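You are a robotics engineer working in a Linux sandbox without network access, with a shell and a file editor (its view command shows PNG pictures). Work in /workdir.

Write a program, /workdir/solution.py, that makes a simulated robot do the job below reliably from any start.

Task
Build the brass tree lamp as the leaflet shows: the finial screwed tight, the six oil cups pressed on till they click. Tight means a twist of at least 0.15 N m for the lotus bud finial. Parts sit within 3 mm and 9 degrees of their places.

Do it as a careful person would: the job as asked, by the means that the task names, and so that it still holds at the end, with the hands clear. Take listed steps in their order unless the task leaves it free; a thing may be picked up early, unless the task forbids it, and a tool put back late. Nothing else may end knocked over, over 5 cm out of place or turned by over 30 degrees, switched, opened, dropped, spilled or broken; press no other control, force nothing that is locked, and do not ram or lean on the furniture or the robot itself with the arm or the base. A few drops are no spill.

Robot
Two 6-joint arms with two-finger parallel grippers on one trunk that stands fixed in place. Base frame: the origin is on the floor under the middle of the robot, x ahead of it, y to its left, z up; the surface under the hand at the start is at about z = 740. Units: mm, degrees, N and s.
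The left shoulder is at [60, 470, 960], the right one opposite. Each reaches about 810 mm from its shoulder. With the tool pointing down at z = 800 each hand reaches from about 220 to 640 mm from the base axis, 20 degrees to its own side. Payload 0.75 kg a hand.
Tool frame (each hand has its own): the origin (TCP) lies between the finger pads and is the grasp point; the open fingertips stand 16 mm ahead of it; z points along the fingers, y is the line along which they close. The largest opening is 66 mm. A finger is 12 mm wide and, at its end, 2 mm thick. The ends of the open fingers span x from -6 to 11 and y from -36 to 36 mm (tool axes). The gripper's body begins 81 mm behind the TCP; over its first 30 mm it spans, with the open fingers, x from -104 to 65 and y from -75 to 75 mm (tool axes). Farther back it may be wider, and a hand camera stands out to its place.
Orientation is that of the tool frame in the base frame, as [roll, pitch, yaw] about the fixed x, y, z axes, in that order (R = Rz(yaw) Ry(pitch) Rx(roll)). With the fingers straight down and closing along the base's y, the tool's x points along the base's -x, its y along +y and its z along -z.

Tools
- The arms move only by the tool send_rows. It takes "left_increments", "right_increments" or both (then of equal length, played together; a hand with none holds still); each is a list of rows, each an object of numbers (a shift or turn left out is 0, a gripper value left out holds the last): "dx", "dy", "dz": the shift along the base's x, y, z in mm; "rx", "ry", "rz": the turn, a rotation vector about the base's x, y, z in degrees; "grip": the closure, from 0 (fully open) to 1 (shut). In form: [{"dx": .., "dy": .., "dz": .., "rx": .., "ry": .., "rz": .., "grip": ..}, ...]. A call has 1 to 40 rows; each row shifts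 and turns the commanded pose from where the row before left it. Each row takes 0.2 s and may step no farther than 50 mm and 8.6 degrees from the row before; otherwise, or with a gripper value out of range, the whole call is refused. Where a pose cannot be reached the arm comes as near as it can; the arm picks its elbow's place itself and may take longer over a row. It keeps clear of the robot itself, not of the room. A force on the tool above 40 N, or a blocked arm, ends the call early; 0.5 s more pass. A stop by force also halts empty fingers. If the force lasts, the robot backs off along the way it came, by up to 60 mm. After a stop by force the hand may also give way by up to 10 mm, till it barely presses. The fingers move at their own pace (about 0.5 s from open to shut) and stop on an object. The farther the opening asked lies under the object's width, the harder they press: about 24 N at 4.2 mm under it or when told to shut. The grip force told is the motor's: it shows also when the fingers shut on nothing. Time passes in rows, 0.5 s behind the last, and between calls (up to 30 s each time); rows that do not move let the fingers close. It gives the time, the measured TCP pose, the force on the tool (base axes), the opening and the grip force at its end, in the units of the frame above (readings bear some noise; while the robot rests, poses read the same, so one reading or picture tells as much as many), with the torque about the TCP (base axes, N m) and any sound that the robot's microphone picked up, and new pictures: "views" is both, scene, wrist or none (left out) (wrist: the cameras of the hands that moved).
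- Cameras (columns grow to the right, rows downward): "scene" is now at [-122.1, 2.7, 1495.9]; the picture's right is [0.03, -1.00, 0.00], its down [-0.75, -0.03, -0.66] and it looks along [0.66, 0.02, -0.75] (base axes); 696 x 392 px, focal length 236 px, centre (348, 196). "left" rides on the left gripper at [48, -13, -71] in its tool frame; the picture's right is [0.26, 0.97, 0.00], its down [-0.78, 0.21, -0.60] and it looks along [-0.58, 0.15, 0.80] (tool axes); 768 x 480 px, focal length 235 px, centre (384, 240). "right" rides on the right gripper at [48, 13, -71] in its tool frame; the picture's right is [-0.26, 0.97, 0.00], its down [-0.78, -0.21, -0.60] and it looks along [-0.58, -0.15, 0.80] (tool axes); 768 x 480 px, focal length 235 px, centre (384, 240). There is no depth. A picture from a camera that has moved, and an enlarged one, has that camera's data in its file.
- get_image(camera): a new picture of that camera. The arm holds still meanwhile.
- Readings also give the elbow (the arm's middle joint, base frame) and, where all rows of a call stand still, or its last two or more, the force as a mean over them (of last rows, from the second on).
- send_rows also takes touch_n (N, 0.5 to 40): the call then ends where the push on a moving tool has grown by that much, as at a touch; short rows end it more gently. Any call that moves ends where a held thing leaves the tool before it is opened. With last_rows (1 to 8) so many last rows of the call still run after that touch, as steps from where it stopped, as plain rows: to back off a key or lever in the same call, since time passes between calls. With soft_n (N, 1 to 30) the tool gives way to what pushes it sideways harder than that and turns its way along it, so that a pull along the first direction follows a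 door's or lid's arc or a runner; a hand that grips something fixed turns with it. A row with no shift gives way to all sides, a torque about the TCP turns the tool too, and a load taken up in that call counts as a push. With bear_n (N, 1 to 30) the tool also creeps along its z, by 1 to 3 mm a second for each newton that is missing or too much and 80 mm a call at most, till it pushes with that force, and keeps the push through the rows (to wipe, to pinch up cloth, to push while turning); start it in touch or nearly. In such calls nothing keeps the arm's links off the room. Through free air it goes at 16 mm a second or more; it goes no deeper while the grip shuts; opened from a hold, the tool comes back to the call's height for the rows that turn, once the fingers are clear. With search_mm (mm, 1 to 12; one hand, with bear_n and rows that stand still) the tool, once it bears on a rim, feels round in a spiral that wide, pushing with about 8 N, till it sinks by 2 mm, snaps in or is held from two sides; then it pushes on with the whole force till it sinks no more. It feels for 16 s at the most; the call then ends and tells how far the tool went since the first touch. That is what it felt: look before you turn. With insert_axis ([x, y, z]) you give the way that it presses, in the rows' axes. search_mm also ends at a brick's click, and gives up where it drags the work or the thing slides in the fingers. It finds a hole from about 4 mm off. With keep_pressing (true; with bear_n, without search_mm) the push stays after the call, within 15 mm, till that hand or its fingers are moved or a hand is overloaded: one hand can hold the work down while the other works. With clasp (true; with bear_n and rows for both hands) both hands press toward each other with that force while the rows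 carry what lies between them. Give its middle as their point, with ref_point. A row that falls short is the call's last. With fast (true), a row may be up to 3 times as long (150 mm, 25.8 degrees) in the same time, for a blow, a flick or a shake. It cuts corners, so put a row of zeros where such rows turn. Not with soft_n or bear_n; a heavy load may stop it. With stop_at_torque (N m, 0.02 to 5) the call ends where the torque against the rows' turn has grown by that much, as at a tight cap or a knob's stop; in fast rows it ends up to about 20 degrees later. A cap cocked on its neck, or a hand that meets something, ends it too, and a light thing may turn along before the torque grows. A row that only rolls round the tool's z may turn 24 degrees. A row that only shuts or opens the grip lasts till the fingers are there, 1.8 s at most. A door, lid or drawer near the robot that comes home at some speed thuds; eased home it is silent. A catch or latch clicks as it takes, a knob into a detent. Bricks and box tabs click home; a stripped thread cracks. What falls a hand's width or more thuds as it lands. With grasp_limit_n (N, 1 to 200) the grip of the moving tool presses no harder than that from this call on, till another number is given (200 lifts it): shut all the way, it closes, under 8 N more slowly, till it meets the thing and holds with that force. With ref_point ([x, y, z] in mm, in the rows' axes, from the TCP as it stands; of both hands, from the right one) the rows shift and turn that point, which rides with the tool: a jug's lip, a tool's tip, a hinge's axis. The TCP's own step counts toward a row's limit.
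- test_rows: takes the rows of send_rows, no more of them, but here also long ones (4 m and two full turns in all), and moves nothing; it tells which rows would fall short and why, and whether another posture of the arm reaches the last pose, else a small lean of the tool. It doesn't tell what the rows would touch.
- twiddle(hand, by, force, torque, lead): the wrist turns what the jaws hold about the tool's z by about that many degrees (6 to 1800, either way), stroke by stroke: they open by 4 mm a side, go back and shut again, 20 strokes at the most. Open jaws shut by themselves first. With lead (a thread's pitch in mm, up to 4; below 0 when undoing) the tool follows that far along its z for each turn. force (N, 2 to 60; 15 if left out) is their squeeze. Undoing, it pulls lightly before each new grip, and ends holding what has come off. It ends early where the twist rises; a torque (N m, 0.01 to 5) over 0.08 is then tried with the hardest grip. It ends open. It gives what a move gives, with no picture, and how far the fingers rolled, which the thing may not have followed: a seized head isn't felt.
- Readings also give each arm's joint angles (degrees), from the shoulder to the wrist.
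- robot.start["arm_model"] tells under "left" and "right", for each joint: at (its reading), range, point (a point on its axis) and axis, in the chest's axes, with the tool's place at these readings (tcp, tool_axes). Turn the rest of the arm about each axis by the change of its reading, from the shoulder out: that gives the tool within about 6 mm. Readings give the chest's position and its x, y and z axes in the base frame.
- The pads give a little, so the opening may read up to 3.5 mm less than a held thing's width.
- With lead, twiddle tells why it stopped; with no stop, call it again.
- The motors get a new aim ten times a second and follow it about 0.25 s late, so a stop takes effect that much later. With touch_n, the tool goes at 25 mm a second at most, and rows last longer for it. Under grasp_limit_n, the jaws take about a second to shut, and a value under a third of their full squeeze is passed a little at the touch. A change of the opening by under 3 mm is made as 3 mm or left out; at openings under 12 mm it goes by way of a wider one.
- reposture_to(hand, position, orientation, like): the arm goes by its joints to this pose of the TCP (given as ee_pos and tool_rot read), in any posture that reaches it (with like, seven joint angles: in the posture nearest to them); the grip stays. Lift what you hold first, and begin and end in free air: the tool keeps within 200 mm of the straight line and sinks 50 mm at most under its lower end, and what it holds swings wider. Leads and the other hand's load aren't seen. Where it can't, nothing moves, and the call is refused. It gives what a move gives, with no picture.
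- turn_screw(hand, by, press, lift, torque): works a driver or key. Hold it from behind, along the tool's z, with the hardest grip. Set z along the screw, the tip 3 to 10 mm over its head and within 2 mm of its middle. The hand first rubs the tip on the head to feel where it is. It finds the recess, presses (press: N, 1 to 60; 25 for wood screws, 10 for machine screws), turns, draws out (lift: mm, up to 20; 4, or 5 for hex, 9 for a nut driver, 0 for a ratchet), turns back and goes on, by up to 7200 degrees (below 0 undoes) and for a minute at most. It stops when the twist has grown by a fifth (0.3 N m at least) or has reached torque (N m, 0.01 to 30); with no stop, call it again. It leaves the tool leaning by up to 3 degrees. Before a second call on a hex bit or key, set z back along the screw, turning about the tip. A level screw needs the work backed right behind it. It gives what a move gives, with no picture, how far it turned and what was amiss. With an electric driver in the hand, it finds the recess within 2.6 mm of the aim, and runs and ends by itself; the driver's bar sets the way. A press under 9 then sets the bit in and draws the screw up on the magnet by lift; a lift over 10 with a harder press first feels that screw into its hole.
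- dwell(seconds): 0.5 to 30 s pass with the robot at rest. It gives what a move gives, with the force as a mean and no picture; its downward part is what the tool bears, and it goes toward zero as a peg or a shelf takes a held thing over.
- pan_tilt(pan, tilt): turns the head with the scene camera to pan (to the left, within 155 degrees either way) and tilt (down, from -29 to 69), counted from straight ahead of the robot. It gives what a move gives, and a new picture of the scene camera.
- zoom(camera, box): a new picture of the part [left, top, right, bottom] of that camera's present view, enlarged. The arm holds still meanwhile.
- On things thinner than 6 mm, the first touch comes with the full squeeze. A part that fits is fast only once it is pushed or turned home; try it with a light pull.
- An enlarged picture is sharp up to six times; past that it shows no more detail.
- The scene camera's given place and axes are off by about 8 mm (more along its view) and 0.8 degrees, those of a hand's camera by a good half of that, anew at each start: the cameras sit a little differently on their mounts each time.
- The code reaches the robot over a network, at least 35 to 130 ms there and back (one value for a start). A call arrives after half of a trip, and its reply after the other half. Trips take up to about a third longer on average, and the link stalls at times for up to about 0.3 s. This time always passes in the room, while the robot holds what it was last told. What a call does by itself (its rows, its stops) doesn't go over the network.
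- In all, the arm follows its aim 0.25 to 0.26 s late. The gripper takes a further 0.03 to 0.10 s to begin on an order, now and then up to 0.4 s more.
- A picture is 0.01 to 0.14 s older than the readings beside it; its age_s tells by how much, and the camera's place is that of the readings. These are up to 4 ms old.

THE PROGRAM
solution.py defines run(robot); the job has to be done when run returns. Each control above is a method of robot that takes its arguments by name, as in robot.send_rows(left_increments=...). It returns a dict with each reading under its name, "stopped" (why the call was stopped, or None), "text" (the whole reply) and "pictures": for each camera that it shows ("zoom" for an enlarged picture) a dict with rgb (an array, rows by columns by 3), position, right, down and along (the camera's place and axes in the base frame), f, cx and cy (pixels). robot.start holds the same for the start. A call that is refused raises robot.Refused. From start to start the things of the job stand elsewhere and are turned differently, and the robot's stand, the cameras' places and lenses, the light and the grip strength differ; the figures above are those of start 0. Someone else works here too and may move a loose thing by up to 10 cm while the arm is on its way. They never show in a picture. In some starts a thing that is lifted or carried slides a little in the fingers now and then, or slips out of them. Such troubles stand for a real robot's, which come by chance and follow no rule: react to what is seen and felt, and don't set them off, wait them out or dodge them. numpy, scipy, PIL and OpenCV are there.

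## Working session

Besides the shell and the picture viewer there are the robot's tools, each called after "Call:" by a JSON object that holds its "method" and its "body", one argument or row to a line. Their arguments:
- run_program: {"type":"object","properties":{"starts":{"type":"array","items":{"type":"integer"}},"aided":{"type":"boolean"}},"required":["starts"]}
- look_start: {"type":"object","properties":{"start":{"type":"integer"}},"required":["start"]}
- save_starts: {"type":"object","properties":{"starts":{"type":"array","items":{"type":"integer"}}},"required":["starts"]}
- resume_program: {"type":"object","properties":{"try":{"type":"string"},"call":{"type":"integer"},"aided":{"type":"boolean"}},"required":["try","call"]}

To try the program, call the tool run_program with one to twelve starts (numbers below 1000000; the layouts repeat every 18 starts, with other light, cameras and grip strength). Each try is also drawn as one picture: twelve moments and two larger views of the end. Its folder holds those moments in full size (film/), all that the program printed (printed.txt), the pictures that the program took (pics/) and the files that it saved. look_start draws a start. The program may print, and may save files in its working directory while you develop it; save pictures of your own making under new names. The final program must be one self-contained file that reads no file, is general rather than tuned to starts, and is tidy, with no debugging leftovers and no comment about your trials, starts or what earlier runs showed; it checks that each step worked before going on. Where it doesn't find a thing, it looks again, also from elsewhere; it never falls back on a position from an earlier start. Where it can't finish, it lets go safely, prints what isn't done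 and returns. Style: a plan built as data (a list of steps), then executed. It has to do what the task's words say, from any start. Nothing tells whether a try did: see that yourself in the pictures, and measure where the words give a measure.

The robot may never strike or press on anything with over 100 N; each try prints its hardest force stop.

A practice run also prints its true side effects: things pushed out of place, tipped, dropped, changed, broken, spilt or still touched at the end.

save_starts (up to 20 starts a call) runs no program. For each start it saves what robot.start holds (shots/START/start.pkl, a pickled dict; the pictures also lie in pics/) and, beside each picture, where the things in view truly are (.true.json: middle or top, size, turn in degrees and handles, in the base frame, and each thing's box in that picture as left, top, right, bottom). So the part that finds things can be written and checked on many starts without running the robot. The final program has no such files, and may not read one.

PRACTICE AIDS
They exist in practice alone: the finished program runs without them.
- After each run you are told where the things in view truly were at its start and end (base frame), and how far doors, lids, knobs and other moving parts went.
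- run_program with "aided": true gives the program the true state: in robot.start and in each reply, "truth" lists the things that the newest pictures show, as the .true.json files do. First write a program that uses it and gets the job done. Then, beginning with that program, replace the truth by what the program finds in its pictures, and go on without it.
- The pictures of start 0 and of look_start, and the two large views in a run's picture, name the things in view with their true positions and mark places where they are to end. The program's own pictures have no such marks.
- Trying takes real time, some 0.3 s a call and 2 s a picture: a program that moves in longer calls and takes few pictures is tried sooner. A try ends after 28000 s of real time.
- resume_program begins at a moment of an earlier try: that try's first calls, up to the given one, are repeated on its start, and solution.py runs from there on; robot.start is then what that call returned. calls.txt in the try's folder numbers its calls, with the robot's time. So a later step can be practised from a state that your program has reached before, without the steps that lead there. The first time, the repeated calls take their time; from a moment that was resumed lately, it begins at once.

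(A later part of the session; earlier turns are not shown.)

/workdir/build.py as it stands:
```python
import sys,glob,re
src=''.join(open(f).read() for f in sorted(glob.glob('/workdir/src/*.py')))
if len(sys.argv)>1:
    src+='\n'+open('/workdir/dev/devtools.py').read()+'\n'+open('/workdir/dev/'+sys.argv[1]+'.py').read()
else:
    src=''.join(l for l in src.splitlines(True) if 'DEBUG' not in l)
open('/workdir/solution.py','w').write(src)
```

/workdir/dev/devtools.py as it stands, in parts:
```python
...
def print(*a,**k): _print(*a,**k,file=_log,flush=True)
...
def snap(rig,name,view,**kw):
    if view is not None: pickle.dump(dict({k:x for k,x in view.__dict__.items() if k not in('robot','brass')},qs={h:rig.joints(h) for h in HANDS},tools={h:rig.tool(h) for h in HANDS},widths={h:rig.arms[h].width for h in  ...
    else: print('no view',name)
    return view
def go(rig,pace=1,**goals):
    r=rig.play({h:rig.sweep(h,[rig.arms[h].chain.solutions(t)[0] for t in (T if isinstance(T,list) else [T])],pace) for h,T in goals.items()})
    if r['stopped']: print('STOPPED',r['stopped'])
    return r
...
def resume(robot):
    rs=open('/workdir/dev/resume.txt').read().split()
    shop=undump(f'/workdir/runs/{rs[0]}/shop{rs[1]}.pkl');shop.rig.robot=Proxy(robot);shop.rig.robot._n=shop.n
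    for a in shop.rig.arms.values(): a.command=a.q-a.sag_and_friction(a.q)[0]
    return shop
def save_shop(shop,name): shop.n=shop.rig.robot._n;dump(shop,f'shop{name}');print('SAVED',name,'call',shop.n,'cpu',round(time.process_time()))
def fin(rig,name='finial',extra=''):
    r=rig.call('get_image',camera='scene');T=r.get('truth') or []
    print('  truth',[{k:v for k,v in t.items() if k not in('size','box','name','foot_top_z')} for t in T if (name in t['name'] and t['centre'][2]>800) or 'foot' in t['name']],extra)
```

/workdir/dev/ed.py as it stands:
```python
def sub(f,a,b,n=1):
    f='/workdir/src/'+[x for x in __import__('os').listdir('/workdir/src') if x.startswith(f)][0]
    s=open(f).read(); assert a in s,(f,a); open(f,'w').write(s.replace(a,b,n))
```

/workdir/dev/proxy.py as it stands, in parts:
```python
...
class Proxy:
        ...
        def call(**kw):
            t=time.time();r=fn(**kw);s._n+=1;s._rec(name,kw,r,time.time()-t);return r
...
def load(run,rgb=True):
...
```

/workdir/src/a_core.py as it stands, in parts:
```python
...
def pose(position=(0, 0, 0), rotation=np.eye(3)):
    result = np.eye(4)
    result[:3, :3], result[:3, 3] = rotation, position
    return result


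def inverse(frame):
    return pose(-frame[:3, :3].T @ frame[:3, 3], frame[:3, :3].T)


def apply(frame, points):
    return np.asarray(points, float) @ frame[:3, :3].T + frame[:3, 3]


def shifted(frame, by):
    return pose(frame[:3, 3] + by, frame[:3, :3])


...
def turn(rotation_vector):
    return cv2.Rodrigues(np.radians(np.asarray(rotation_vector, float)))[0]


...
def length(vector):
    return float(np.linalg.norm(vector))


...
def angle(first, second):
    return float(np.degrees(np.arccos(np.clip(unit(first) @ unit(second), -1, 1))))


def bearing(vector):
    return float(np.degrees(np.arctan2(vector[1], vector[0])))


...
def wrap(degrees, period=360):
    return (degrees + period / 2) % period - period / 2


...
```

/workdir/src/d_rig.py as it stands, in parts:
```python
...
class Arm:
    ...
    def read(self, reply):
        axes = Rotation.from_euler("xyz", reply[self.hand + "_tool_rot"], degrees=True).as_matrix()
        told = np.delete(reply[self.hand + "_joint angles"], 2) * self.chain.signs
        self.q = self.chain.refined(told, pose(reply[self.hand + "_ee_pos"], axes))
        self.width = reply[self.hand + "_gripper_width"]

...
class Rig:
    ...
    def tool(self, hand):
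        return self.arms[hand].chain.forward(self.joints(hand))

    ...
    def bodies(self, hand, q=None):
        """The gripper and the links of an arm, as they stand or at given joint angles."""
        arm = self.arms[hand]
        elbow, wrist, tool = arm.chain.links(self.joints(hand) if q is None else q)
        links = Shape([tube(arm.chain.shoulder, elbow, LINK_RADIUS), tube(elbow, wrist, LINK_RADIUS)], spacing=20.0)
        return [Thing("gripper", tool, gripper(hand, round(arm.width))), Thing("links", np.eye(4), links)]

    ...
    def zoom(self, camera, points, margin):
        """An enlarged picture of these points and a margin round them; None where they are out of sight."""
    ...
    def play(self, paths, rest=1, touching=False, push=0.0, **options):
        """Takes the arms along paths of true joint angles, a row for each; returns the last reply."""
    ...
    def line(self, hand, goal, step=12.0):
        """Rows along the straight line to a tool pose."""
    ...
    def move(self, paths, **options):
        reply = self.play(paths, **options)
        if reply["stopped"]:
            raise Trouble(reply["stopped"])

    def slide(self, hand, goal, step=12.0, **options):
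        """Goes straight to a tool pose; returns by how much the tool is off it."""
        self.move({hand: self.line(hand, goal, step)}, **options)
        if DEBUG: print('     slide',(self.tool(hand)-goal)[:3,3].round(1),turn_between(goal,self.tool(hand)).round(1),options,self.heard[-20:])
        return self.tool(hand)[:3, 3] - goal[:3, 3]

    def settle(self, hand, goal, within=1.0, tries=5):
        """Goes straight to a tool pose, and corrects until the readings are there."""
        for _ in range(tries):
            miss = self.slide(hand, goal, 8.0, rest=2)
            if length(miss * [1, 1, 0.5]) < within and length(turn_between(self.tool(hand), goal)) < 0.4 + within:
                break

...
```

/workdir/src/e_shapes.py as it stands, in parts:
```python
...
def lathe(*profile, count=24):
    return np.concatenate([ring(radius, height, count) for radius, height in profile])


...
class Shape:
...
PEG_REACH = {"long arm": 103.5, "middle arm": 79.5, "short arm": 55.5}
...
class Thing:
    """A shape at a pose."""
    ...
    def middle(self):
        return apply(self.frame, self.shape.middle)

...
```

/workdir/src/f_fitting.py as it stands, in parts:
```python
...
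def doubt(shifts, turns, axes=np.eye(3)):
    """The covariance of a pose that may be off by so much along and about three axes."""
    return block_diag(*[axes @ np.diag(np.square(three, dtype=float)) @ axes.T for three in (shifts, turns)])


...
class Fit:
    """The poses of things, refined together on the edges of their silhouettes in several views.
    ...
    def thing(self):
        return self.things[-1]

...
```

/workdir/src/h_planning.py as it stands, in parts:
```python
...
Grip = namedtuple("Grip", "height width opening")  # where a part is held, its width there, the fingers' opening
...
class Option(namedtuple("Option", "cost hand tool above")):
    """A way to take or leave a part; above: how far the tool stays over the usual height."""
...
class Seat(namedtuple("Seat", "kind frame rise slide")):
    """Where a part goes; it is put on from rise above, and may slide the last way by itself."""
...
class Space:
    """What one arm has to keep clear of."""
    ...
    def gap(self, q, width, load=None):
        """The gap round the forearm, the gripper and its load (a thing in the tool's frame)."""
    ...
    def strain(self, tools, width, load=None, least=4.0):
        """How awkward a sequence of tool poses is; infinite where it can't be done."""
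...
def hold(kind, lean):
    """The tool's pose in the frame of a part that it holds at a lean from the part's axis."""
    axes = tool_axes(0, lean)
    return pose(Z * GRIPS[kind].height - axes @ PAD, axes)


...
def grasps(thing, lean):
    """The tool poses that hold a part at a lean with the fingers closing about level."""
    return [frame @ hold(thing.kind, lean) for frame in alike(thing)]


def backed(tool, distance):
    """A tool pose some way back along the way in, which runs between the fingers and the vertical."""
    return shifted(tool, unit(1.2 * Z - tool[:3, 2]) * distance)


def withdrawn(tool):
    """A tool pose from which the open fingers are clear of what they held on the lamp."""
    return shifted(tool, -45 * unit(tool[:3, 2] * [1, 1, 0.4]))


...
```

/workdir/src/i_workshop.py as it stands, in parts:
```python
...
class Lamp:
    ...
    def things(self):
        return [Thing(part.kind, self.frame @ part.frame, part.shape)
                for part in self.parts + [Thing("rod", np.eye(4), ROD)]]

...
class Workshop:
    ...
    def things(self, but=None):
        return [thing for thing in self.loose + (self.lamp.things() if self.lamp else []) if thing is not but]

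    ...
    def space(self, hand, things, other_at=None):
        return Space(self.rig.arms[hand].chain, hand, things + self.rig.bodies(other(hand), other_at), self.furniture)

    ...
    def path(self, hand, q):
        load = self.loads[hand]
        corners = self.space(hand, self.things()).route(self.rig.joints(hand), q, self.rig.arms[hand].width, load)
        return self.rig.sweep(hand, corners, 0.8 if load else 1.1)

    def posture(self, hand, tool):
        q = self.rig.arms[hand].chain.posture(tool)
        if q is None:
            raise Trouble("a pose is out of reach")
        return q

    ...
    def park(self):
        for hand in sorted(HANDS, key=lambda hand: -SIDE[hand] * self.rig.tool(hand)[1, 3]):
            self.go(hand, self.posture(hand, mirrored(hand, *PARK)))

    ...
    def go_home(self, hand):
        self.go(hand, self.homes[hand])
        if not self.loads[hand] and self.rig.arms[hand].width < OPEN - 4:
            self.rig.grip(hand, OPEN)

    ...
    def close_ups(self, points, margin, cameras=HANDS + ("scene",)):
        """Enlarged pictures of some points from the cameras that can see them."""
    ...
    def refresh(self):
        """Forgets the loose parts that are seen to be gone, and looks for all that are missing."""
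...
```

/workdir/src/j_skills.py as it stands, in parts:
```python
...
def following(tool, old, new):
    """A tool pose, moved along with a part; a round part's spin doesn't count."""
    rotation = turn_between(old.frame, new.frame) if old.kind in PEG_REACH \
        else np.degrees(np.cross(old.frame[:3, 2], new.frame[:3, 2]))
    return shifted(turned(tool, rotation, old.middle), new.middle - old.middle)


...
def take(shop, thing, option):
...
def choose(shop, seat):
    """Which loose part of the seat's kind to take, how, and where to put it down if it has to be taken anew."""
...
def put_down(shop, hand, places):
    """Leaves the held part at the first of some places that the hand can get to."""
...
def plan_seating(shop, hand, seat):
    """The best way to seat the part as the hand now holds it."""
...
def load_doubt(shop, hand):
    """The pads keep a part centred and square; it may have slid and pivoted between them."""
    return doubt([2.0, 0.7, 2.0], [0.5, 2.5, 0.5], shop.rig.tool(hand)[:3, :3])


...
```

```bash
cd /workdir && python3 - <<'EOF'
import sys;sys.path.insert(0,'dev')
from ed import sub
sub('e','''    **{kind: cross_arm(reach)''','''    "peg": Shape([lathe(*profile) - Z * 16 for profile in ARM_END]),
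    **{kind: cross_arm(reach)''')
sub('e','''        pieces += [lathe(*profile, count=16) + X * side * reach for profile in (
            ((4.5, 8.5), (10, 13.3), (10, 16)), ((3.3, 16), (3.3, 23.5), (2.2, 25)))]''','''        pieces += [lathe(*profile, count=16) + X * side * reach for profile in ARM_END]''')
sub('e','''def cross_arm(reach):''','''ARM_END = (((4.5, 8.5), (10, 13.3), (10, 16)), ((3.3, 16), (3.3, 23.5), (2.2, 25)))  # a dish and its peg


def cross_arm(reach):''')
sub('h','''"finial": Grip(19, 26.6, 43), **dict''','''"finial": Grip(19, 26.6, 43), "peg": Grip(-1, 20, 44),
         **dict''')
EOF
cat > dev/exp12.py <<'EOF'
def sweeps(space,frame,grip,width):
    spins=np.arange(0,-720,-7.5);best=[];run=[]
    Q=[space.chain.posture(frame@pose(rotation=turn(Z*s))@grip) for s in spins[:48]]
    Q=[q if q is not None and space.gap(q,width)>5 else None for q in Q]
    for s,q in zip(spins,Q+Q):
        run=[] if q is None else run+[(s,q)] if run and np.abs(q-run[-1][1]).max()<25 else [(s,q)]
        if len(run)>len(best): best=run
    return best
def run(robot):
    shop=resume(robot);rig=shop.rig;h='right';shop.loads[h]=None;o='left'
    grip=hold('finial',50);S=sweeps(shop.space(h,shop.things()),shop.lamp.frame@pose(Z*222),grip,43);print(len(S),S[0][0],S[-1][0])
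    def at(z,s): return shop.lamp.frame@pose(Z*z,turn(Z*s))@grip
    def arc(z,ss): return [rig.arms[h].chain.posture(at(z,s)) for s in ss]
    def here(): return ss[0]+wrap(bearing((rig.tool(h)@inverse(grip))[:3,0])-bearing(shop.lamp.frame[:3,0])-ss[0])
    ss=[s for s,_ in S];z=218.6
    sp=Space(rig.arms[o].chain,o,shop.things()+[b for _,q in S[::4] for b in rig.bodies(h,q)],shop.furniture)
    arm=[t for t in shop.lamp.things() if t.kind=='long arm'][0]
    pegs=[Thing('peg',arm.frame@pose([sd*103.5,0,16])) for sd in(1,-1)];peg=max(pegs,key=lambda p:p.frame[1,3])
    opt=min(Option(sp.strain([backed(t,f) for f in(0,18,45)],44),o,t,0) for l in (30,45,60,75) for t in grasps(peg,l));print(opt,peg.frame[:3,3])
    rig.grip(o,44);shop.go(o,shop.posture(o,backed(opt.tool,45)));rig.settle(o,backed(opt.tool,25),2)
    V=shop.close_ups(peg.middle[None],30);[snap(rig,f'{rig.robot._n}_{v.camera}',v,things=[('peg',peg.frame)]) for v in V]
    f=Fit([(peg,doubt([5,5,1.5],[.5,.5,.01]))],V,[t for t in shop.things() if t.kind!='long arm'],(8,5,3,2,1.2));print('peg',f.thing.frame[:3,3],f.support,f.sought);fin(rig,'long')
    rig.settle(o,following(opt.tool,peg,f.thing),1.0);print('held',rig.grip(o,0,grasp_limit_n=200));fin(rig,'long');save_shop(shop,'H')
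    for k,(g,thr) in enumerate([(24,.03),(24,.06),(24,.1),(24,.1),(24,.1),(24,.1),(24,.15),(24,.2),(24,.3),(24,.5)]):
        if k: rig.move({h:arc(z,[s for s in ss[::-1] if s>here()+1] or ss[:1])});rig.settle(h,at(z,ss[0]),1.0,3)
        w=rig.grip(h,0,grasp_limit_n=g)
        for part in (ss[1:],) if k<4 else (ss[1:3],ss[3:5],ss[5:7]):
          r=rig.play({h:arc(z-.5,part)},touching=True,rest=1,stop_at_torque=thr)
          e=(rig.tool(h)@inverse(grip))[:3,3]-shop.lamp.frame[:3,3]
          fin(rig,extra=(g,thr,w,r[h+'_gripper_width'],e.round(1),r[h+'_ft_torque'],r[o+'_force'],r.get('heard'),r['stopped'] and r['stopped'][:150],round(here()-ss[0])))
          if r['stopped']: break
        rig.grip(h,43)
        z=max(z-0.27,218)
EOF
echo "021_start5 K19" > dev/resume.txt; python3 build.py exp12
```

```text
(no output)
```

Call:
{"method": "resume_program", "body": {
  "try": "021_start5",
  "call": 735,
  "aided": true
}}

```text
start 5: the program ran to its end; ended at 1037 s after 101 calls; force stops 0; side effects: lamp long arm is still touched; picture: runs/023_start5/film.png
truly, at the start (base frame, mm): tree lamp foot middle [529.0, 3.0, 864.0], turned -111.0 degrees; brass drip plate middle [590.0, -155.0, 758.0], turned -90.0 degrees; brass spacer bead middle [579.0, 367.0, 762.0], turned 76.0 degrees; long cross arm middle [510.0, 145.0, 761.0], turned 0.0 degrees; brass spacer bead middle [454.0, 306.0, 762.0], turned -139.0 degrees; middle cross arm middle [525.0, 215.0, 761.0], turned 0.0 degrees; brass spacer bead middle [497.0, 360.0, 762.0], turned -101.0 degrees; short cross arm middle [605.0, 294.0, 761.0], turned 179.0 degrees; brass spacer bead middle [349.0, 269.0, 762.0], turned 77.0 degrees; brass top bowl middle [584.0, -285.0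, 757.0], turned 18.0 degrees; lotus bud finial middle [584.0, -368.0, 762.0], turned -72.0 degrees; brass oil cup middle [416.0, -393.0, 755.0], turned 0.0 degrees; brass oil cup middle [466.0, -262.0, 762.0], turned 42.0 degrees; brass oil cup middle [473.0, -402.0, 754.0], turned -101.0 degrees; brass oil cup middle [468.0, -189.0, 762.0], turned -30.0 degrees; brass oil cup middle [389.0, -17.0, 762.0], turned -154.0 degrees
truly, at the end (base frame, mm): tree lamp foot middle [528.0, 3.0, 864.0], turned -112.0 degrees; brass drip plate middle [528.0, 3.0, 790.0], turned 16.0 degrees; brass spacer bead middle [528.0, 4.0, 896.0], turned -13.0 degrees; long cross arm middle [528.0, 3.0, 837.0], turned 69.0 degrees; brass spacer bead middle [528.0, 3.0, 812.0], turned -25.0 degrees; middle cross arm middle [529.0, 3.0, 879.0], turned -22.0 degrees; brass spacer bead middle [528.0, 4.0, 938.0], turned 3.0 degrees; short cross arm middle [529.0, 4.0, 921.0], turned -112.0 degrees; brass spacer bead middle [529.0, 3.0, 854.0], turned 121.0 degrees; brass top bowl middle [529.0, 3.0, 959.0], turned 86.0 degrees; lotus bud finial middle [528.0, 3.0, 990.0], turned -105.0 degrees; brass oil cup middle [416.0, -393.0, 755.0], turned 0.0 degrees; brass oil cup middle [466.0, -262.0, 762.0], turned 42.0 degrees; brass oil cup middle [473.0, -402.0, 754.0], turned -101.0 degrees; brass oil cup middle [468.0, -189.0, 762.0], turned -30.0 degrees; brass oil cup middle [389.0, -17.0, 762.0], turned -154.0 degrees
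```

```bash
cd /workdir && ./lg 023 400 | grep -v slide | sed "s/'centre': //g; s/'tilt': //g; s/'yaw': //g"
```

```text
14 -337.5 -435.0
Option(cost=(1.7034925751875032), hand='left', tool=([[ -0.14, 0.99, 0.08, 565.06],
 [ 0.86, 0.16, -0.49, 101.19],
 [ -0.5 , -0. , -0.87, 847.33],
 [ 0. , 0. , 0. , 1. ]]), above=0) [565.21 100.3 840.76]
peg [565.08 99.82 841.16] 0.7547972705182835 [56.]
 truth [{[529.0, 3.0, 864.0], -111.0, 0}, {[529.0, 3.0, 837.0], 69.0, 0}] 
held 18.0
 truth [{[529.0, 3.0, 864.0], -111.0, 0}, {[529.0, 3.0, 838.0], 69.0, 1}] 
SAVED H call 747 cpu 1
 truth [{[528.0, 2.0, 864.0], -111.0, 0}, {[528.0, 2.0, 991.0], -175.0, 0}] (24, 0.03, 26.5, 26.0, ([ -1.3, -0.4, 219.5]), [0.2, -0.02, 0.12], [2.0, -3.0, -2.6], None, None, -98)
 truth [{[528.0, 2.0, 864.0], -111.0, 0}, {[528.0, 2.0, 991.0], 157.0, 0}] (24, 0.06, 26.5, 26.0, ([ -0. , -0.1, 214. ]), [-0.01, -0.07, -0.08], [-1.6, 0.1, -1.9], None, 'stopped in row 8 (right hand): the torque grew by the amount asked; the commanded pose is now the measured one', -36)
 truth [{[529.0, 3.0, 864.0], -111.0, 0}, {[529.0, 3.0, 990.0], 61.0, 0}] (24, 0.1, 26.0, 26.0, ([ 0.2, 0.9, 216.4]), [0.07, 0.0, 0.12], [2.2, -1.7, -3.8], None, None, -97)
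 truth [{[529.0, 3.0, 864.0], -111.0, 0}, {[529.0, 3.0, 990.0], -34.0, 0}] (24, 0.1, 26.0, 26.0, ([ -0.3, 1. , 218.5]), [-0.06, -0.08, 0.01], [-1.3, 0.3, -1.7], None, 'stopped in row 14 (right hand): the torque grew by the amount asked; the commanded pose is now the measured one', -96)
 truth [{[529.0, 3.0, 864.0], -111.0, 0}, {[529.0, 3.0, 990.0], -44.0, 0}] (24, 0.1, 26.2, 26.0, ([ 0.7, 1.4, 220. ]), [-0.03, 0.12, 0.15], [0.2, -1.1, -0.2], None, None, -15)
 truth [{[529.0, 3.0, 864.0], -111.0, 0}, {[529.0, 3.0, 990.0], -57.0, 0}] (24, 0.1, 26.2, 26.0, ([ 1. , 2. , 219.8]), [0.01, 0.14, 0.16], [-0.1, -0.3, -1.0], None, None, -30)
 truth [{[529.0, 3.0, 864.0], -111.0, 0}, {[529.0, 3.0, 990.0], -71.0, 0}] (24, 0.1, 26.2, 26.0, ([ 1. , 1.9, 219.9]), [0.0, 0.16, 0.11], [0.8, -0.3, 0.3], None, None, -45)
 truth [{[529.0, 3.0, 864.0], -111.0, 0}, {[529.0, 3.0, 990.0], -73.0, 0}] (24, 0.1, 25.8, 25.8, ([ 0.3, 0.4, 216.8]), [0.09, -0.06, -0.18], [-1.2, 1.1, 1.1], None, 'stopped in row 3 (right hand): the torque grew by the amount asked; the commanded pose is now the measured one', -2)
 truth [{[529.0, 3.0, 864.0], -111.0, 0}, {[529.0, 3.0, 990.0], -87.0, 0}] (24, 0.15, 26.0, 26.0, ([ 0.5, 1. , 219.6]), [-0.03, 0.05, 0.16], [0.2, -0.8, 0.2], None, None, -14)
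 truth [{[529.0, 3.0, 864.0], -111.0, 0}, {[529.0, 3.0, 990.0], -101.0, 0}] (24, 0.15, 26.0, 25.8, ([ 0.7, 1.2, 219.6]), [-0.01, 0.12, 0.16], [1.0, -1.1, -0.7], None, None, -30)
 truth [{[528.0, 3.0, 864.0], -112.0, 0}, {[528.0, 3.0, 990.0], -105.0, 0}] (24, 0.15, 26.0, 25.8, ([ 1.3, 1.9, 219.5]), [0.0, 0.14, 0.13], [-0.5, -0.8, 0.0], None, None, -44)
 truth [{[528.0, 3.0, 864.0], -112.0, 0}, {[528.0, 3.0, 990.0], -105.0, 0}] (24, 0.2, 26.0, 26.5, ([ 0.6, 1.8, 218.6]), [0.07, 0.08, 0.18], [-0.1, -0.2, 1.0], None, None, -15)
 truth [{[528.0, 3.0, 864.0], -112.0, 0}, {[528.0, 3.0, 990.0], -105.0, 0}] (24, 0.2, 26.0, 26.0, ([ 0.9, 1.7, 218.7]), [0.02, 0.11, 0.18], [0.6, -0.8, 0.9], None, None, -30)
 truth [{[528.0, 3.0, 864.0], -112.0, 0}, {[528.0, 3.0, 990.0], -105.0, 0}] (24, 0.2, 26.0, 25.8, ([ 1.3, 2.2, 219.2]), [0.04, 0.18, 0.08], [-0.8, 0.0, -0.2], None, None, -45)
 truth [{[528.0, 3.0, 864.0], -112.0, 0}, {[528.0, 3.0, 990.0], -105.0, 0}] (24, 0.3, 26.0, 26.2, ([ 0.3, 1.8, 214. ]), [-0.06, 0.1, 0.2], [0.8, -0.8, -1.1], None, None, -15)
 truth [{[528.0, 3.0, 864.0], -112.0, 0}, {[528.0, 3.0, 990.0], -105.0, 0}] (24, 0.3, 26.0, 26.0, ([ 0.7, 1.7, 214.1]), [0.0, 0.14, 0.14], [0.9, -1.6, -1.1], None, None, -30)
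 truth [{[528.0, 3.0, 864.0], -112.0, 0}, {[528.0, 3.0, 990.0], -105.0, 0}] (24, 0.3, 26.0, 25.2, ([ 1.7, 2.9, 213.8]), [-0.01, 0.1, 0.19], [1.1, 0.3, -1.2], None, None, -45)
 truth [{[528.0, 3.0, 864.0], -112.0, 0}, {[528.0, 3.0, 990.0], -105.0, 0}] (24, 0.5, 25.8, 26.5, ([ 0.3, 0.7, 218.3]), [0.0, 0.15, 0.22], [-0.3, 0.0, -0.1], None, None, -15)
 truth [{[528.0, 3.0, 864.0], -112.0, 0}, {[528.0, 3.0, 990.0], -105.0, 0}] (24, 0.5, 25.8, 26.0, ([ 0.5, 1.4, 218.1]), [-0.05, 0.07, 0.19], [-0.1, 0.5, 0.6], None, None, -30)
 truth [{[528.0, 3.0, 864.0], -112.0, 0}, {[528.0, 3.0, 990.0], -105.0, 0}] (24, 0.5, 25.8, 25.8, ([ 0.9, 1.5, 218.4]), [-0.02, 0.16, 0.08], [0.9, -1.6, 0.1], None, None, -45)
```

```bash
cd /workdir && cat > dev/exp13.py <<'EOF'
def sweeps(space,frame,grip,width):
    spins=np.arange(0,-720,-7.5);best=[];run=[]
    Q=[space.chain.posture(frame@pose(rotation=turn(Z*s))@grip) for s in spins[:48]]
    Q=[q if q is not None and space.gap(q,width)>5 else None for q in Q]
    for s,q in zip(spins,Q+Q):
        run=[] if q is None else run+[(s,q)] if run and np.abs(q-run[-1][1]).max()<25 else [(s,q)]
        if len(run)>len(best): best=run
    return best
def run(robot):
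    shop=resume(robot);rig=shop.rig;h='right';shop.loads[h]=None;o='left'
    grip=hold('finial',50);S=sweeps(shop.space(h,shop.things()),shop.lamp.frame@pose(Z*222),grip,43);print(len(S),S[0][0],S[-1][0])
    def at(z,s): return shop.lamp.frame@pose(Z*z,turn(Z*s))@grip
    def arc(z,ss): return [rig.arms[h].chain.posture(at(z,s)) for s in ss]
    def here(): return ss[0]+wrap(bearing((rig.tool(h)@inverse(grip))[:3,0])-bearing(shop.lamp.frame[:3,0])-ss[0])
    ss=[s for s,_ in S];z=218.6
    for k,(g,thr) in enumerate([(10,5),(10,5),(3,5),(3,5),(3,5),(3,5),(6,5),(6,5),(12,5),(12,5),(12,5),(200,5),(200,5),(200,.25),(200,.2),(200,.15),(200,.12),(200,.12)]):
        if k: rig.move({h:arc(z,[s for s in ss[::-1] if s>here()+1] or ss[:1])});rig.settle(h,at(z,ss[0]),1.0,3)
        w=rig.grip(h,0,grasp_limit_n=g)
        r=rig.play({h:arc(z-.5,ss[1:])},touching=True,rest=0,stop_at_torque=thr)
        e=(rig.tool(h)@inverse(grip))[:3,3]-shop.lamp.frame[:3,3]
        fin(rig,extra=(g,thr,w,r[h+'_gripper_force'],e.round(1),r[h+'_ft_torque'],r[o+'_force'],r.get('heard'),r['stopped'] and r['stopped'][:20],round(here()-ss[0])))
        if k==12: snap(rig,f'{rig.robot._n}_own',rig.zoom(h,at(z,0)[None,:3,3],30),things=[])
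        rig.grip(h,43)
        z=max(z-0.27,218)
EOF
echo "023_start5 H" > dev/resume.txt; python3 build.py exp13
```

```text
(no output)
```

Call:
{"method": "resume_program", "body": {
  "try": "023_start5",
  "call": 747,
  "aided": true
}}

```text
start 5: the program ran to its end; ended at 1119 s after 126 calls; force stops 0; side effects: lamp long arm is still touched; picture: runs/024_start5/film.png
truly, at the start (base frame, mm): tree lamp foot middle [529.0, 3.0, 864.0], turned -111.0 degrees; brass drip plate middle [590.0, -155.0, 758.0], turned -90.0 degrees; brass spacer bead middle [579.0, 367.0, 762.0], turned 76.0 degrees; long cross arm middle [510.0, 145.0, 761.0], turned 0.0 degrees; brass spacer bead middle [454.0, 306.0, 762.0], turned -139.0 degrees; middle cross arm middle [525.0, 215.0, 761.0], turned 0.0 degrees; brass spacer bead middle [497.0, 360.0, 762.0], turned -101.0 degrees; short cross arm middle [605.0, 294.0, 761.0], turned 179.0 degrees; brass spacer bead middle [349.0, 269.0, 762.0], turned 77.0 degrees; brass top bowl middle [584.0, -285.0, 757.0], turned 18.0 degrees; lotus bud finial middle [584.0, -368.0, 762.0], turned -72.0 degrees; brass oil cup middle [416.0, -393.0, 755.0], turned 0.0 degrees; brass oil cup middle [466.0, -262.0, 762.0], turned 42.0 degrees; brass oil cup middle [473.0, -402.0, 754.0], turned -101.0 degrees; brass oil cup middle [468.0, -189.0, 762.0], turned -30.0 degrees; brass oil cup middle [389.0, -17.0, 762.0], turned -154.0 degrees
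truly, at the end (base frame, mm): tree lamp foot middle [528.0, 3.0, 864.0], turned -112.0 degrees; brass drip plate middle [528.0, 2.0, 790.0], turned 16.0 degrees; brass spacer bead middle [527.0, 3.0, 896.0], turned -13.0 degrees; long cross arm middle [528.0, 3.0, 837.0], turned 69.0 degrees; brass spacer bead middle [528.0, 3.0, 812.0], turned -25.0 degrees; middle cross arm middle [528.0, 3.0, 879.0], turned -22.0 degrees; brass spacer bead middle [528.0, 3.0, 938.0], turned 4.0 degrees; short cross arm middle [528.0, 3.0, 921.0], turned -112.0 degrees; brass spacer bead middle [529.0, 2.0, 854.0], turned 121.0 degrees; brass top bowl middle [528.0, 3.0, 959.0], turned 86.0 degrees; lotus bud finial middle [528.0, 3.0, 990.0], turned -101.0 degrees; brass oil cup middle [416.0, -393.0, 755.0], turned 0.0 degrees; brass oil cup middle [466.0, -262.0, 762.0], turned 42.0 degrees; brass oil cup middle [473.0, -402.0, 754.0], turned -101.0 degrees; brass oil cup middle [468.0, -189.0, 762.0], turned -30.0 degrees; brass oil cup middle [389.0, -17.0, 762.0], turned -154.0 degrees
```

```bash
cd /workdir && ./lg 024 400 | grep -v slide | sed "s/'centre': //g; s/'tilt': //g; s/'yaw': //g; s/\.0,/,/g"; ls runs/024_start5/own | tail -12
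```

```text
14 -337.5 -435.0
 truth [{[529, 3, 864.0], -111, 0}, {[529, 3, 991.0], -173, 0}] (10, 5, 26.8, 8.4, ([ -0.8, 0.3, 220.5]), [0.03, -0.08, 0.09], [2.3, -3, -3.1], None, None, -97)
 truth [{[528, 2, 865.0], -111, 1}, {[527, 1, 991.0], 114, 1}] (10, 5, 26.8, 7.9, ([ 1.5, -0.6, 215.3]), [0.18, -0.04, 0.15], [2.8, -2.7, -5.0], None, None, -97)
 truth [{[529, 3, 864.0], -111, 0}, {[529, 3, 990.0], 111, 0}] (3, 5, 26.8, 2.5, ([ 0.5, 0.8, 218.7]), [0.1, 0.04, 0.0], [0.4, -1.3, -4.9], None, None, -97)
 truth [{[528, 3, 864.0], -111, 0}, {[528, 3, 990.0], 107, 0}] (3, 5, 26.8, 4.3, ([ -0. , 0.6, 219.8]), [0.05, -0.01, 0.1], [0.1, -1.8, -6.0], None, None, -97)
 truth [{[528, 3, 864.0], -111, 0}, {[528, 3, 990.0], 103, 0}] (3, 5, 26.5, 3.6, ([ 0.7, 0.9, 220.7]), [0.01, 0, 0.05], [-1.3, -0.9, -7.1], None, None, -97)
 truth [{[528, 3, 864.0], -111, 0}, {[528, 3, 990.0], 103, 0}] (3, 5, 26.5, 2.9, ([ 0.2, 2. , 211.6]), [0.05, -0.07, -0.05], [-1.2, -0.3, -3.4], None, 'stopped in row 4 (ri', -17)
 truth [{[528, 3, 864.0], -111, 0}, {[528, 3, 990.0], 32, 0}] (6, 5, 26.5, 6.9, ([ 2.2, 0.7, 220.7]), [0.03, 0.06, 0.12], [0, -0.9, -2.9], None, None, -97)
 truth [{[528, 3, 864.0], -111, 0}, {[528, 3, 990.0], -7, 0}] (6, 5, 26.5, 7.3, ([ -0.4, 1.3, 218.7]), [0.02, 0.07, 0.07], [0.5, -1.4, 0.0], None, None, -97)
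 truth [{[528, 3, 864.0], -111, 0}, {[528, 3, 990.0], -48, 0}] (12, 5, 26.5, 11.4, ([ -0.4, 1.3, 217.9]), [0.01, -0.02, 0.09], [0.2, -1.5, -1.4], None, None, -97)
 truth [{[528, 3, 864.0], -111, 0}, {[528, 3, 990.0], -76, 0}] (12, 5, 26.8, 11.3, ([ 1.8, 1. , 218.8]), [0.03, -0.06, 0.17], [-0.7, -0.7, -1.0], None, None, -97)
 truth [{[528, 3, 864.0], -111, 0}, {[528, 3, 990.0], -88, 0}] (12, 5, 26.2, 13.6, ([ 0.1, 1.1, 218.4]), [0.06, 0.03, 0.05], [0.3, -1.3, -1.0], None, None, -97)
 truth [{[526, 2, 865.0], -112, 1}, {[523, 1, 991.0], -105, 1}] (200, 5, 26.5, 30, ([ 4.7, -2. , 219.7]), [0.23, -0.08, 0.22], [3.5, -3.2, 3.6], None, None, -97)
 truth [{[527, 3, 864.0], -112, 0}, {[527, 3, 990.0], -105, 0}] (200, 5, 25.8, 29.7, ([ 1.4, 0.3, 220.1]), [0.03, -0.08, 0.29], [1.6, -2.5, -2.0], None, None, -96)
 truth [{[528, 3, 864.0], -112, 0}, {[528, 3, 990.0], -105, 0}] (200, 0.25, 25.8, 29.8, ([ -0.5, 0.3, 218.8]), [0.05, -0.04, -0.06], [-2.3, 2.1, 0.0], None, 'stopped in row 3 (ri', -8)
 truth [{[528, 3, 864.0], -112, 0}, {[528, 3, 990.0], -104, 0}] (200, 0.2, 25.8, 30.1, ([ -0.3, 2.2, 224.9]), [0.07, -0.14, -0.2], [-0.4, 0, 3.0], None, 'stopped in row 3 (ri', -7)
 truth [{[528, 3, 864.0], -111, 0}, {[528, 3, 990.0], -104, 0}] (200, 0.15, 26, 29.6, ([ -0.5, 0. , 220.7]), [0.02, 0.01, -0.17], [-0.1, -0.7, 1.4], None, 'stopped in row 3 (ri', -4)
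 truth [{[528, 3, 864.0], -112, 0}, {[528, 2, 990.0], -101, 0}] (200, 0.12, 26, 30.2, ([ 0.5, 2.1, 222.3]), [0.02, -0.1, -0.16], [-3, 1.1, -1.0], None, 'stopped in row 6 (ri', -27)
 truth [{[528, 2, 864.0], -112, 0}, {[528, 2, 990.0], -101, 0}] (200, 0.12, 26, 30.3, ([ -0. , 0.7, 219.6]), [0.04, -0.1, -0.17], [-2.2, 2.8, 0.3], None, 'stopped in row 7 (ri', -32)
0801_scene.png
0807_scene.png
0814_scene.png
0820_scene.png
0826_scene.png
0834_scene.png
0835_zoom.png
0842_scene.png
0850_scene.png
0858_scene.png
0866_scene.png
0872_scene.png
```

```bash
cd /workdir && python3 - <<'EOF'
s=open('dev/exp13.py').read()
s=s.replace("    for k,(g,thr) in enumerate([(10,5),(10,5),(3,5),(3,5),(3,5),(3,5),(6,5),(6,5),(12,5),(12,5),(12,5),(200,5),(200,5),(200,.25),(200,.2),(200,.15),(200,.12),(200,.12)]):",
"    rig.grip(o,40);print(rig.grip(o,23))\n    for k,(g,thr) in enumerate([(10,5),(10,5),(3,5),(3,5),(6,5),(6,5),(6,5),(6,5),(12,5),(12,5),(18,5),(18,5),(24,5),(24,5),(200,5),(200,5),(200,5),(200,.3),(200,.25)]):")
s=s.replace("if k==12: snap","if 0: snap")
open('dev/exp13.py','w').write(s)
EOF
python3 build.py exp13
```

```text
(no output)
```

Call:
{"method": "resume_program", "body": {
  "try": "023_start5",
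  "call": 747,
  "aided": true
}}

```text
start 5: the program ran to its end; ended at 1152 s after 132 calls; force stops 1, the hardest at 40 N; side effects: none; picture: runs/025_start5/film.png
truly, at the start (base frame, mm): tree lamp foot middle [529.0, 3.0, 864.0], turned -111.0 degrees; brass drip plate middle [590.0, -155.0, 758.0], turned -90.0 degrees; brass spacer bead middle [579.0, 367.0, 762.0], turned 76.0 degrees; long cross arm middle [510.0, 145.0, 761.0], turned 0.0 degrees; brass spacer bead middle [454.0, 306.0, 762.0], turned -139.0 degrees; middle cross arm middle [525.0, 215.0, 761.0], turned 0.0 degrees; brass spacer bead middle [497.0, 360.0, 762.0], turned -101.0 degrees; short cross arm middle [605.0, 294.0, 761.0], turned 179.0 degrees; brass spacer bead middle [349.0, 269.0, 762.0], turned 77.0 degrees; brass top bowl middle [584.0, -285.0, 757.0], turned 18.0 degrees; lotus bud finial middle [584.0, -368.0, 762.0], turned -72.0 degrees; brass oil cup middle [416.0, -393.0, 755.0], turned 0.0 degrees; brass oil cup middle [466.0, -262.0, 762.0], turned 42.0 degrees; brass oil cup middle [473.0, -402.0, 754.0], turned -101.0 degrees; brass oil cup middle [468.0, -189.0, 762.0], turned -30.0 degrees; brass oil cup middle [389.0, -17.0, 762.0], turned -154.0 degrees
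truly, at the end (base frame, mm): tree lamp foot middle [555.0, -30.0, 864.0], turned 112.0 degrees; brass drip plate middle [555.0, -30.0, 790.0], turned -121.0 degrees; brass spacer bead middle [556.0, -30.0, 896.0], turned -151.0 degrees; long cross arm middle [555.0, -30.0, 837.0], turned -68.0 degrees; brass spacer bead middle [555.0, -30.0, 812.0], turned -162.0 degrees; middle cross arm middle [555.0, -30.0, 879.0], turned -160.0 degrees; brass spacer bead middle [555.0, -30.0, 938.0], turned -134.0 degrees; short cross arm middle [555.0, -30.0, 921.0], turned 111.0 degrees; brass spacer bead middle [554.0, -30.0, 854.0], turned -17.0 degrees; brass top bowl middle [555.0, -30.0, 959.0], turned -52.0 degrees; lotus bud finial middle [555.0, -30.0, 990.0], turned 71.0 degrees; brass oil cup middle [416.0, -393.0, 755.0], turned 0.0 degrees; brass oil cup middle [466.0, -262.0, 762.0], turned 42.0 degrees; brass oil cup middle [468.0, -189.0, 762.0], turned -30.0 degrees; brass oil cup middle [389.0, -17.0, 762.0], turned -154.0 degrees; brass oil cup middle [393.0, -187.0, 762.0], turned -166.0 degrees
```

```bash
cd /workdir && ./lg 025 400 | grep -v slide | sed "s/'centre': //g; s/'tilt': //g; s/'yaw': //g; s/\.0,/,/g"
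```

```text
14 -337.5 -435.0
23.0
 truth [{[529, 3, 864.0], -111, 0}, {[529, 3, 991.0], -173, 0}] (10, 5, 26.8, 8.4, ([ -1. , 0. , 221.2]), [0.1, -0.03, 0.1], [0.7, -0.1, -0.7], None, None, -97)
 truth [{[529, 3, 864.0], -111, 0}, {[529, 3, 990.0], 97, 0}] (10, 5, 26.8, 8, ([ 0.3, 0.9, 218.8]), [-0.09, 0.04, 0.08], [1.5, -0.1, -0.6], None, None, -97)
 truth [{[529, 3, 864.0], -111, 0}, {[529, 3, 990.0], 96, 0}] (3, 5, 26.8, 2.4, ([ 0.3, -0.7, 210.7]), [0.06, -0.06, -0.06], [2.3, -2.2, 0.8], None, 'stopped in row 4 (ri', -15)
 truth [{[529, 3, 864.0], -111, 0}, {[529, 3, 990.0], 32, 0}] (3, 5, 27, 3.7, ([ -0.1, 0.7, 216.6]), [0.02, -0.05, 0.01], [-0.6, 0.7, 0.6], None, None, -97)
 truth [{[529, 3, 864.0], -111, 0}, {[529, 3, 990.0], -56, 0}] (6, 5, 26.5, 5.6, ([ -0.1, 0.6, 213.2]), [0.03, 0.01, 0.1], [-0.7, -0.6, 0.3], None, None, -97)
 truth [{[529, 3, 864.0], -111, 0}, {[529, 3, 990.0], -87, 0}] (6, 5, 26.2, 5.8, ([ -0.1, 0.4, 219.7]), [0.03, -0.04, 0.02], [0.4, 0, 0.0], None, None, -97)
 truth [{[529, 3, 864.0], -111, 0}, {[529, 3, 990.0], -91, 0}] (6, 5, 27, 6.3, ([ 0. , 0.7, 217.3]), [0.05, -0.01, 0.02], [0.5, -0.8, 0.3], None, None, -97)
 truth [{[529, 3, 864.0], -111, 0}, {[529, 3, 990.0], -92, 0}] (6, 5, 27, 5.9, ([ 1. , 0.4, 219.5]), [0.01, 0.01, 0.03], [-0.1, -0.5, 0.2], None, None, -97)
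 truth [{[529, 3, 864.0], -111, 0}, {[529, 3, 990.0], -120, 0}] (12, 5, 26.8, 12.1, ([ 0.9, 0.4, 220.6]), [-0.01, -0.14, 0.15], [-0.2, 0, 0.9], None, None, -97)
 truth [{[529, 3, 864.0], -111, 0}, {[529, 2, 990.0], -124, 0}] (12, 5, 26.2, 12.7, ([ 2.4, 0.2, 222.3]), [0.08, -0.09, 0.18], [0.2, -0.4, 0.6], None, None, -97)
 truth [{[529, 3, 864.0], -112, 0}, {[529, 3, 990.0], -139, 0}] (18, 5, 26.2, 18.6, ([ 0.8, 0.3, 218.9]), [-0.01, -0.01, 0.14], [0.1, -0.3, 0.0], None, None, -97)
 truth [{[529, 2, 864.0], -112, 0}, {[529, 2, 990.0], -140, 0}] (18, 5, 26.5, 17.4, ([ 1.9, -0.3, 217.7]), [-0.03, 0, 0.06], [0.1, -0.2, 0.4], None, None, -97)
 truth [{[527, -5, 864.0], -119, 0}, {[527, -5, 990.0], -159, 0}] (24, 5, 26.2, 20.5, ([ 9.1, -8. , 218.3]), [0.05, -0.05, 0.2], [-1.1, 0, -0.7], None, None, -98)
 truth [{[507, 2, 865.0], -158, 1}, {[508, 4, 991.0], 161, 1}] (24, 5, 24.2, 22.6, ([ -1.3, -0. , 219. ]), [0.07, 0, 0.21], [0.7, 0.3, 0.0], None, None, -97)
 truth [{[549, -26, 866.0], 108, 2}, {[548, -23, 991.0], 67, 2}] (200, 5, 23.8, 29.9, ([ 23.6, -25.9, 210.4]), [0.12, -0.02, 0.11], [-0.1, -0.6, -0.2], None, None, -100)
 truth [{[521, -11, 878.0], 114, 19}, {[484, 7, 996.0], 79, 19}] (200, 5, 0, 20.9, ([ -2.8, 4.1, 230.2]), [0.06, 0.23, 0.05], [0.2, 0.3, 0.5], None, None, -96)
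 truth [{[558, -30, 864.0], 116, 0}, {[558, -30, 990.0], 79, 0}] (200, 5, 0, 22.8, ([ 9.7, -11.1, 205.2]), [0.02, -0.02, 0.03], [0.5, 0.1, 0.1], None, None, -99)
 truth [{[557, -27, 864.0], 114, 0}, {[557, -27, 990.0], 75, 0}] (200, 0.3, 22.2, 0, ([ 4.9, -1.2, 237.4]), [0.05, -0.03, 0.05], [-1, 1.1, -0.3], None, None, -96)
 truth [{[522, -15, 877.0], 111, 17}, {[487, 0, 997.0], 73, 17}] (200, 0.25, 0, 20.2, ([ 4.3, -3.3, 228.8]), [0.07, 0.58, 0.14], [-0.8, 0.1, -0.5], None, None, -97)
```

View /workdir/runs/024_start5/own/0835_zoom.png

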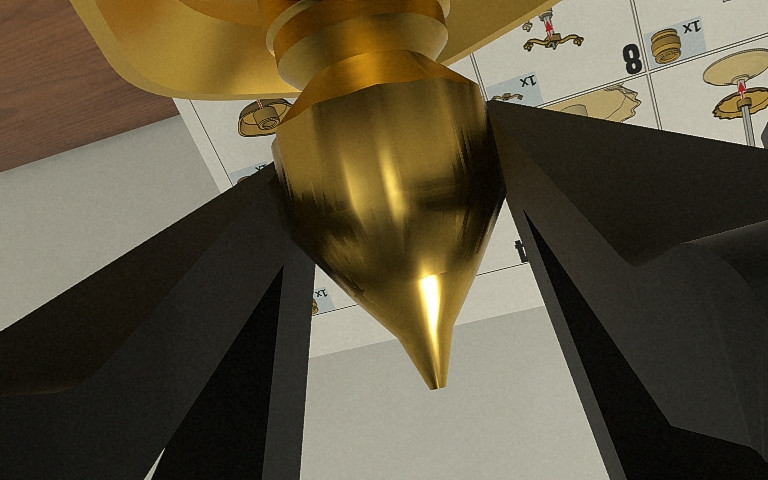

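```bash
cd /workdir
python3 - <<'EOF'
import sys;sys.path.insert(0,'dev')
from proxy import load
for r in ['019_start2','019_start5','019_start7','019_start16','006_start1','006_start3','007_start10']:
    L=load(r,rgb=False);import numpy as np
    print(r,[ (np.percentile(f,50).round(1) if (f:=[e['r'][h+'_gripper_force'] for e in L if 'r' in e and e['r'].get(h+'_gripper_force',0)>5]) else None) for h in('left','right')])
EOF
cat > dev/exp14.py <<'EOF'
def sight_cup(shop,h,peg):
    held=shop.held(h);V=shop.close_ups(np.array([held.middle,peg.middle]),24)
    [snap(shop.rig,f'{shop.rig.robot._n}_{v.camera}',v,things=[('peg',peg.frame),('cup',held.frame)]) for v in V]
    others=[t for t in shop.things() if t.kind!=peg.arm]
    f=Fit([(peg,doubt([3,3,1],[.5,.5,.01])),(held,load_doubt(shop,h))],V,others,(5,3,2,1.2,1.0))
    print('  sight',[v.camera for v in V],f.found.round(),f.sought,f.values[:12].round(1),np.sqrt(np.diag(f.covariance))[:12].round(1))
    peg.frame=pose(f.things[0].frame[:3,3],peg.frame[:3,:3]);shop.loads[h]=Thing('cup',inverse(shop.rig.tool(h))@f.thing.frame)
def cupt(rig,near,extra):
    T=rig.call('get_image',camera='scene').get('truth') or []
    c=[t for t in T if 'cup' in t['name'] and length(np.subtract(t['centre'],near))<50];f=[t for t in T if 'foot' in t['name']]
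    print('  T',[(t['centre'],t['tilt']) for t in c+f],extra)
def run(robot):
    shop=resume(robot);rig=shop.rig;h='right';shop.loads[h]=None
    rig.grip(h,43,grasp_limit_n=200);rig.slide(h,withdrawn(rig.tool(h)));shop.lamp.parts.append(Thing('finial',pose(Z*218)));shop.go_home(h);shop.go_home('left');save_shop(shop,'E')
    for kind,side in(('short arm',-1),('long arm',-1),('middle arm',1)):
      arm=[t for t in shop.lamp.things() if t.kind==kind][0]
      pegs=sorted((Thing('peg',pose(apply(arm.frame,[sd*PEG_REACH[kind],0,16]))) for sd in(1,-1)),key=lambda p:-side*p.frame[1 if kind!='middle arm' else 0,3]);peg=pegs[0];peg.arm=kind
      seat=Seat('cup',peg.frame,9,0);print('SEAT',kind,peg.frame[:3,3])
      for i in range(4):
        try:
          shop.refresh();f=choose(shop,seat);h=f.take.hand;take(shop,f.thing,f.take)
        except Trouble as t: print(t);shop.park();continue
        if not f.via: break
        put_down(shop,h,[f.via]);shop.go_home(h)
      opt=plan_seating(shop,h,seat);place=inverse(peg.frame)@opt.tool@shop.loads[h].frame;print(h,opt.cost,angle(-opt.tool[:3,2],Z),shop.posture(h,opt.tool))
      def at(z): return shifted(peg.frame@place@inverse(shop.loads[h].frame),Z*z)
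      shop.go(h,shop.posture(h,at(23)))
      for z in(19,13):
        rig.settle(h,at(z),1.5 if z>13 else .7);sight_cup(shop,h,peg);cupt(rig,peg.middle,(peg.frame[:3,3],shop.held(h).middle))
      rig.settle(h,at(10.5),.7);save_shop(shop,kind[0].upper())
      for z in(7,4,1,-2,-5,-8,-11,-14,-17,-20,-24,-28):
        r=rig.play({h:rig.line(h,at(z),1.5)},touching=True,rest=2)
        cupt(rig,peg.middle,(z,(shop.held(h).frame-peg.frame)[:3,3].round(1),r[h+'_force'],r[h+'_gripper_width'],r.get('heard'),r['stopped']))
        if r.get('heard') or r['stopped']: break
      rig.slide(h,at(-1),touching=True);rig.grip(h,53);shop.loads[h]=None;shop.lamp.parts.append(Thing('cup',inverse(shop.lamp.frame)@peg.frame))
      rig.slide(h,withdrawn(rig.tool(h)));cupt(rig,peg.middle,'released');shop.go_home(h)
EOF
echo "021_start5 D" > dev/resume.txt; python3 build.py exp14
```

```text
019_start2 [np.float64(29.0), np.float64(29.0)]
019_start5 [np.float64(30.0), np.float64(29.9)]
019_start7 [np.float64(32.9), np.float64(33.0)]
019_start16 [np.float64(31.0), np.float64(30.5)]Traceback (most recent call last):
  File "<stdin>", line 4, in <module>
  File "/workdir/dev/proxy.py", line 26, in load
    pics=e.get('r',{}).get('pictures',{})
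         ^^^^^
AttributeError: 'list' object has no attribute 'get'
```

Call:
{"method": "resume_program", "body": {
  "try": "021_start5",
  "call": 779,
  "aided": true
}}

```text
start 5: the program ran to its end; ended at 1233 s after 211 calls; force stops 0; side effects: none; picture: runs/026_start5/film.png
truly, at the start (base frame, mm): tree lamp foot middle [529.0, 3.0, 864.0], turned -111.0 degrees; brass drip plate middle [590.0, -155.0, 758.0], turned -90.0 degrees; brass spacer bead middle [579.0, 367.0, 762.0], turned 76.0 degrees; long cross arm middle [510.0, 145.0, 761.0], turned 0.0 degrees; brass spacer bead middle [454.0, 306.0, 762.0], turned -139.0 degrees; middle cross arm middle [525.0, 215.0, 761.0], turned 0.0 degrees; brass spacer bead middle [497.0, 360.0, 762.0], turned -101.0 degrees; short cross arm middle [605.0, 294.0, 761.0], turned 179.0 degrees; brass spacer bead middle [349.0, 269.0, 762.0], turned 77.0 degrees; brass top bowl middle [584.0, -285.0, 757.0], turned 18.0 degrees; lotus bud finial middle [584.0, -368.0, 762.0], turned -72.0 degrees; brass oil cup middle [416.0, -393.0, 755.0], turned 0.0 degrees; brass oil cup middle [466.0, -262.0, 762.0], turned 42.0 degrees; brass oil cup middle [473.0, -402.0, 754.0], turned -101.0 degrees; brass oil cup middle [468.0, -189.0, 762.0], turned -30.0 degrees; brass oil cup middle [389.0, -17.0, 762.0], turned -154.0 degrees
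truly, at the end (base frame, mm): tree lamp foot middle [530.0, 3.0, 864.0], turned -112.0 degrees; brass drip plate middle [529.0, 3.0, 790.0], turned 16.0 degrees; brass spacer bead middle [529.0, 4.0, 896.0], turned -12.0 degrees; long cross arm middle [529.0, 3.0, 837.0], turned 69.0 degrees; brass spacer bead middle [529.0, 4.0, 812.0], turned -25.0 degrees; middle cross arm middle [530.0, 3.0, 879.0], turned -21.0 degrees; brass spacer bead middle [529.0, 4.0, 938.0], turned 4.0 degrees; short cross arm middle [529.0, 3.0, 921.0], turned -111.0 degrees; brass spacer bead middle [530.0, 3.0, 854.0], turned 121.0 degrees; brass top bowl middle [529.0, 3.0, 959.0], turned 87.0 degrees; lotus bud finial middle [530.0, 3.0, 990.0], turned -110.0 degrees; brass oil cup middle [416.0, -393.0, 755.0], turned 0.0 degrees; brass oil cup middle [466.0, -262.0, 762.0], turned 42.0 degrees; brass oil cup middle [473.0, -402.0, 754.0], turned -101.0 degrees; brass oil cup middle [582.0, -138.0, 764.0], turned -94.0 degrees; brass oil cup middle [509.0, -49.0, 940.0], turned -153.0 degrees
```

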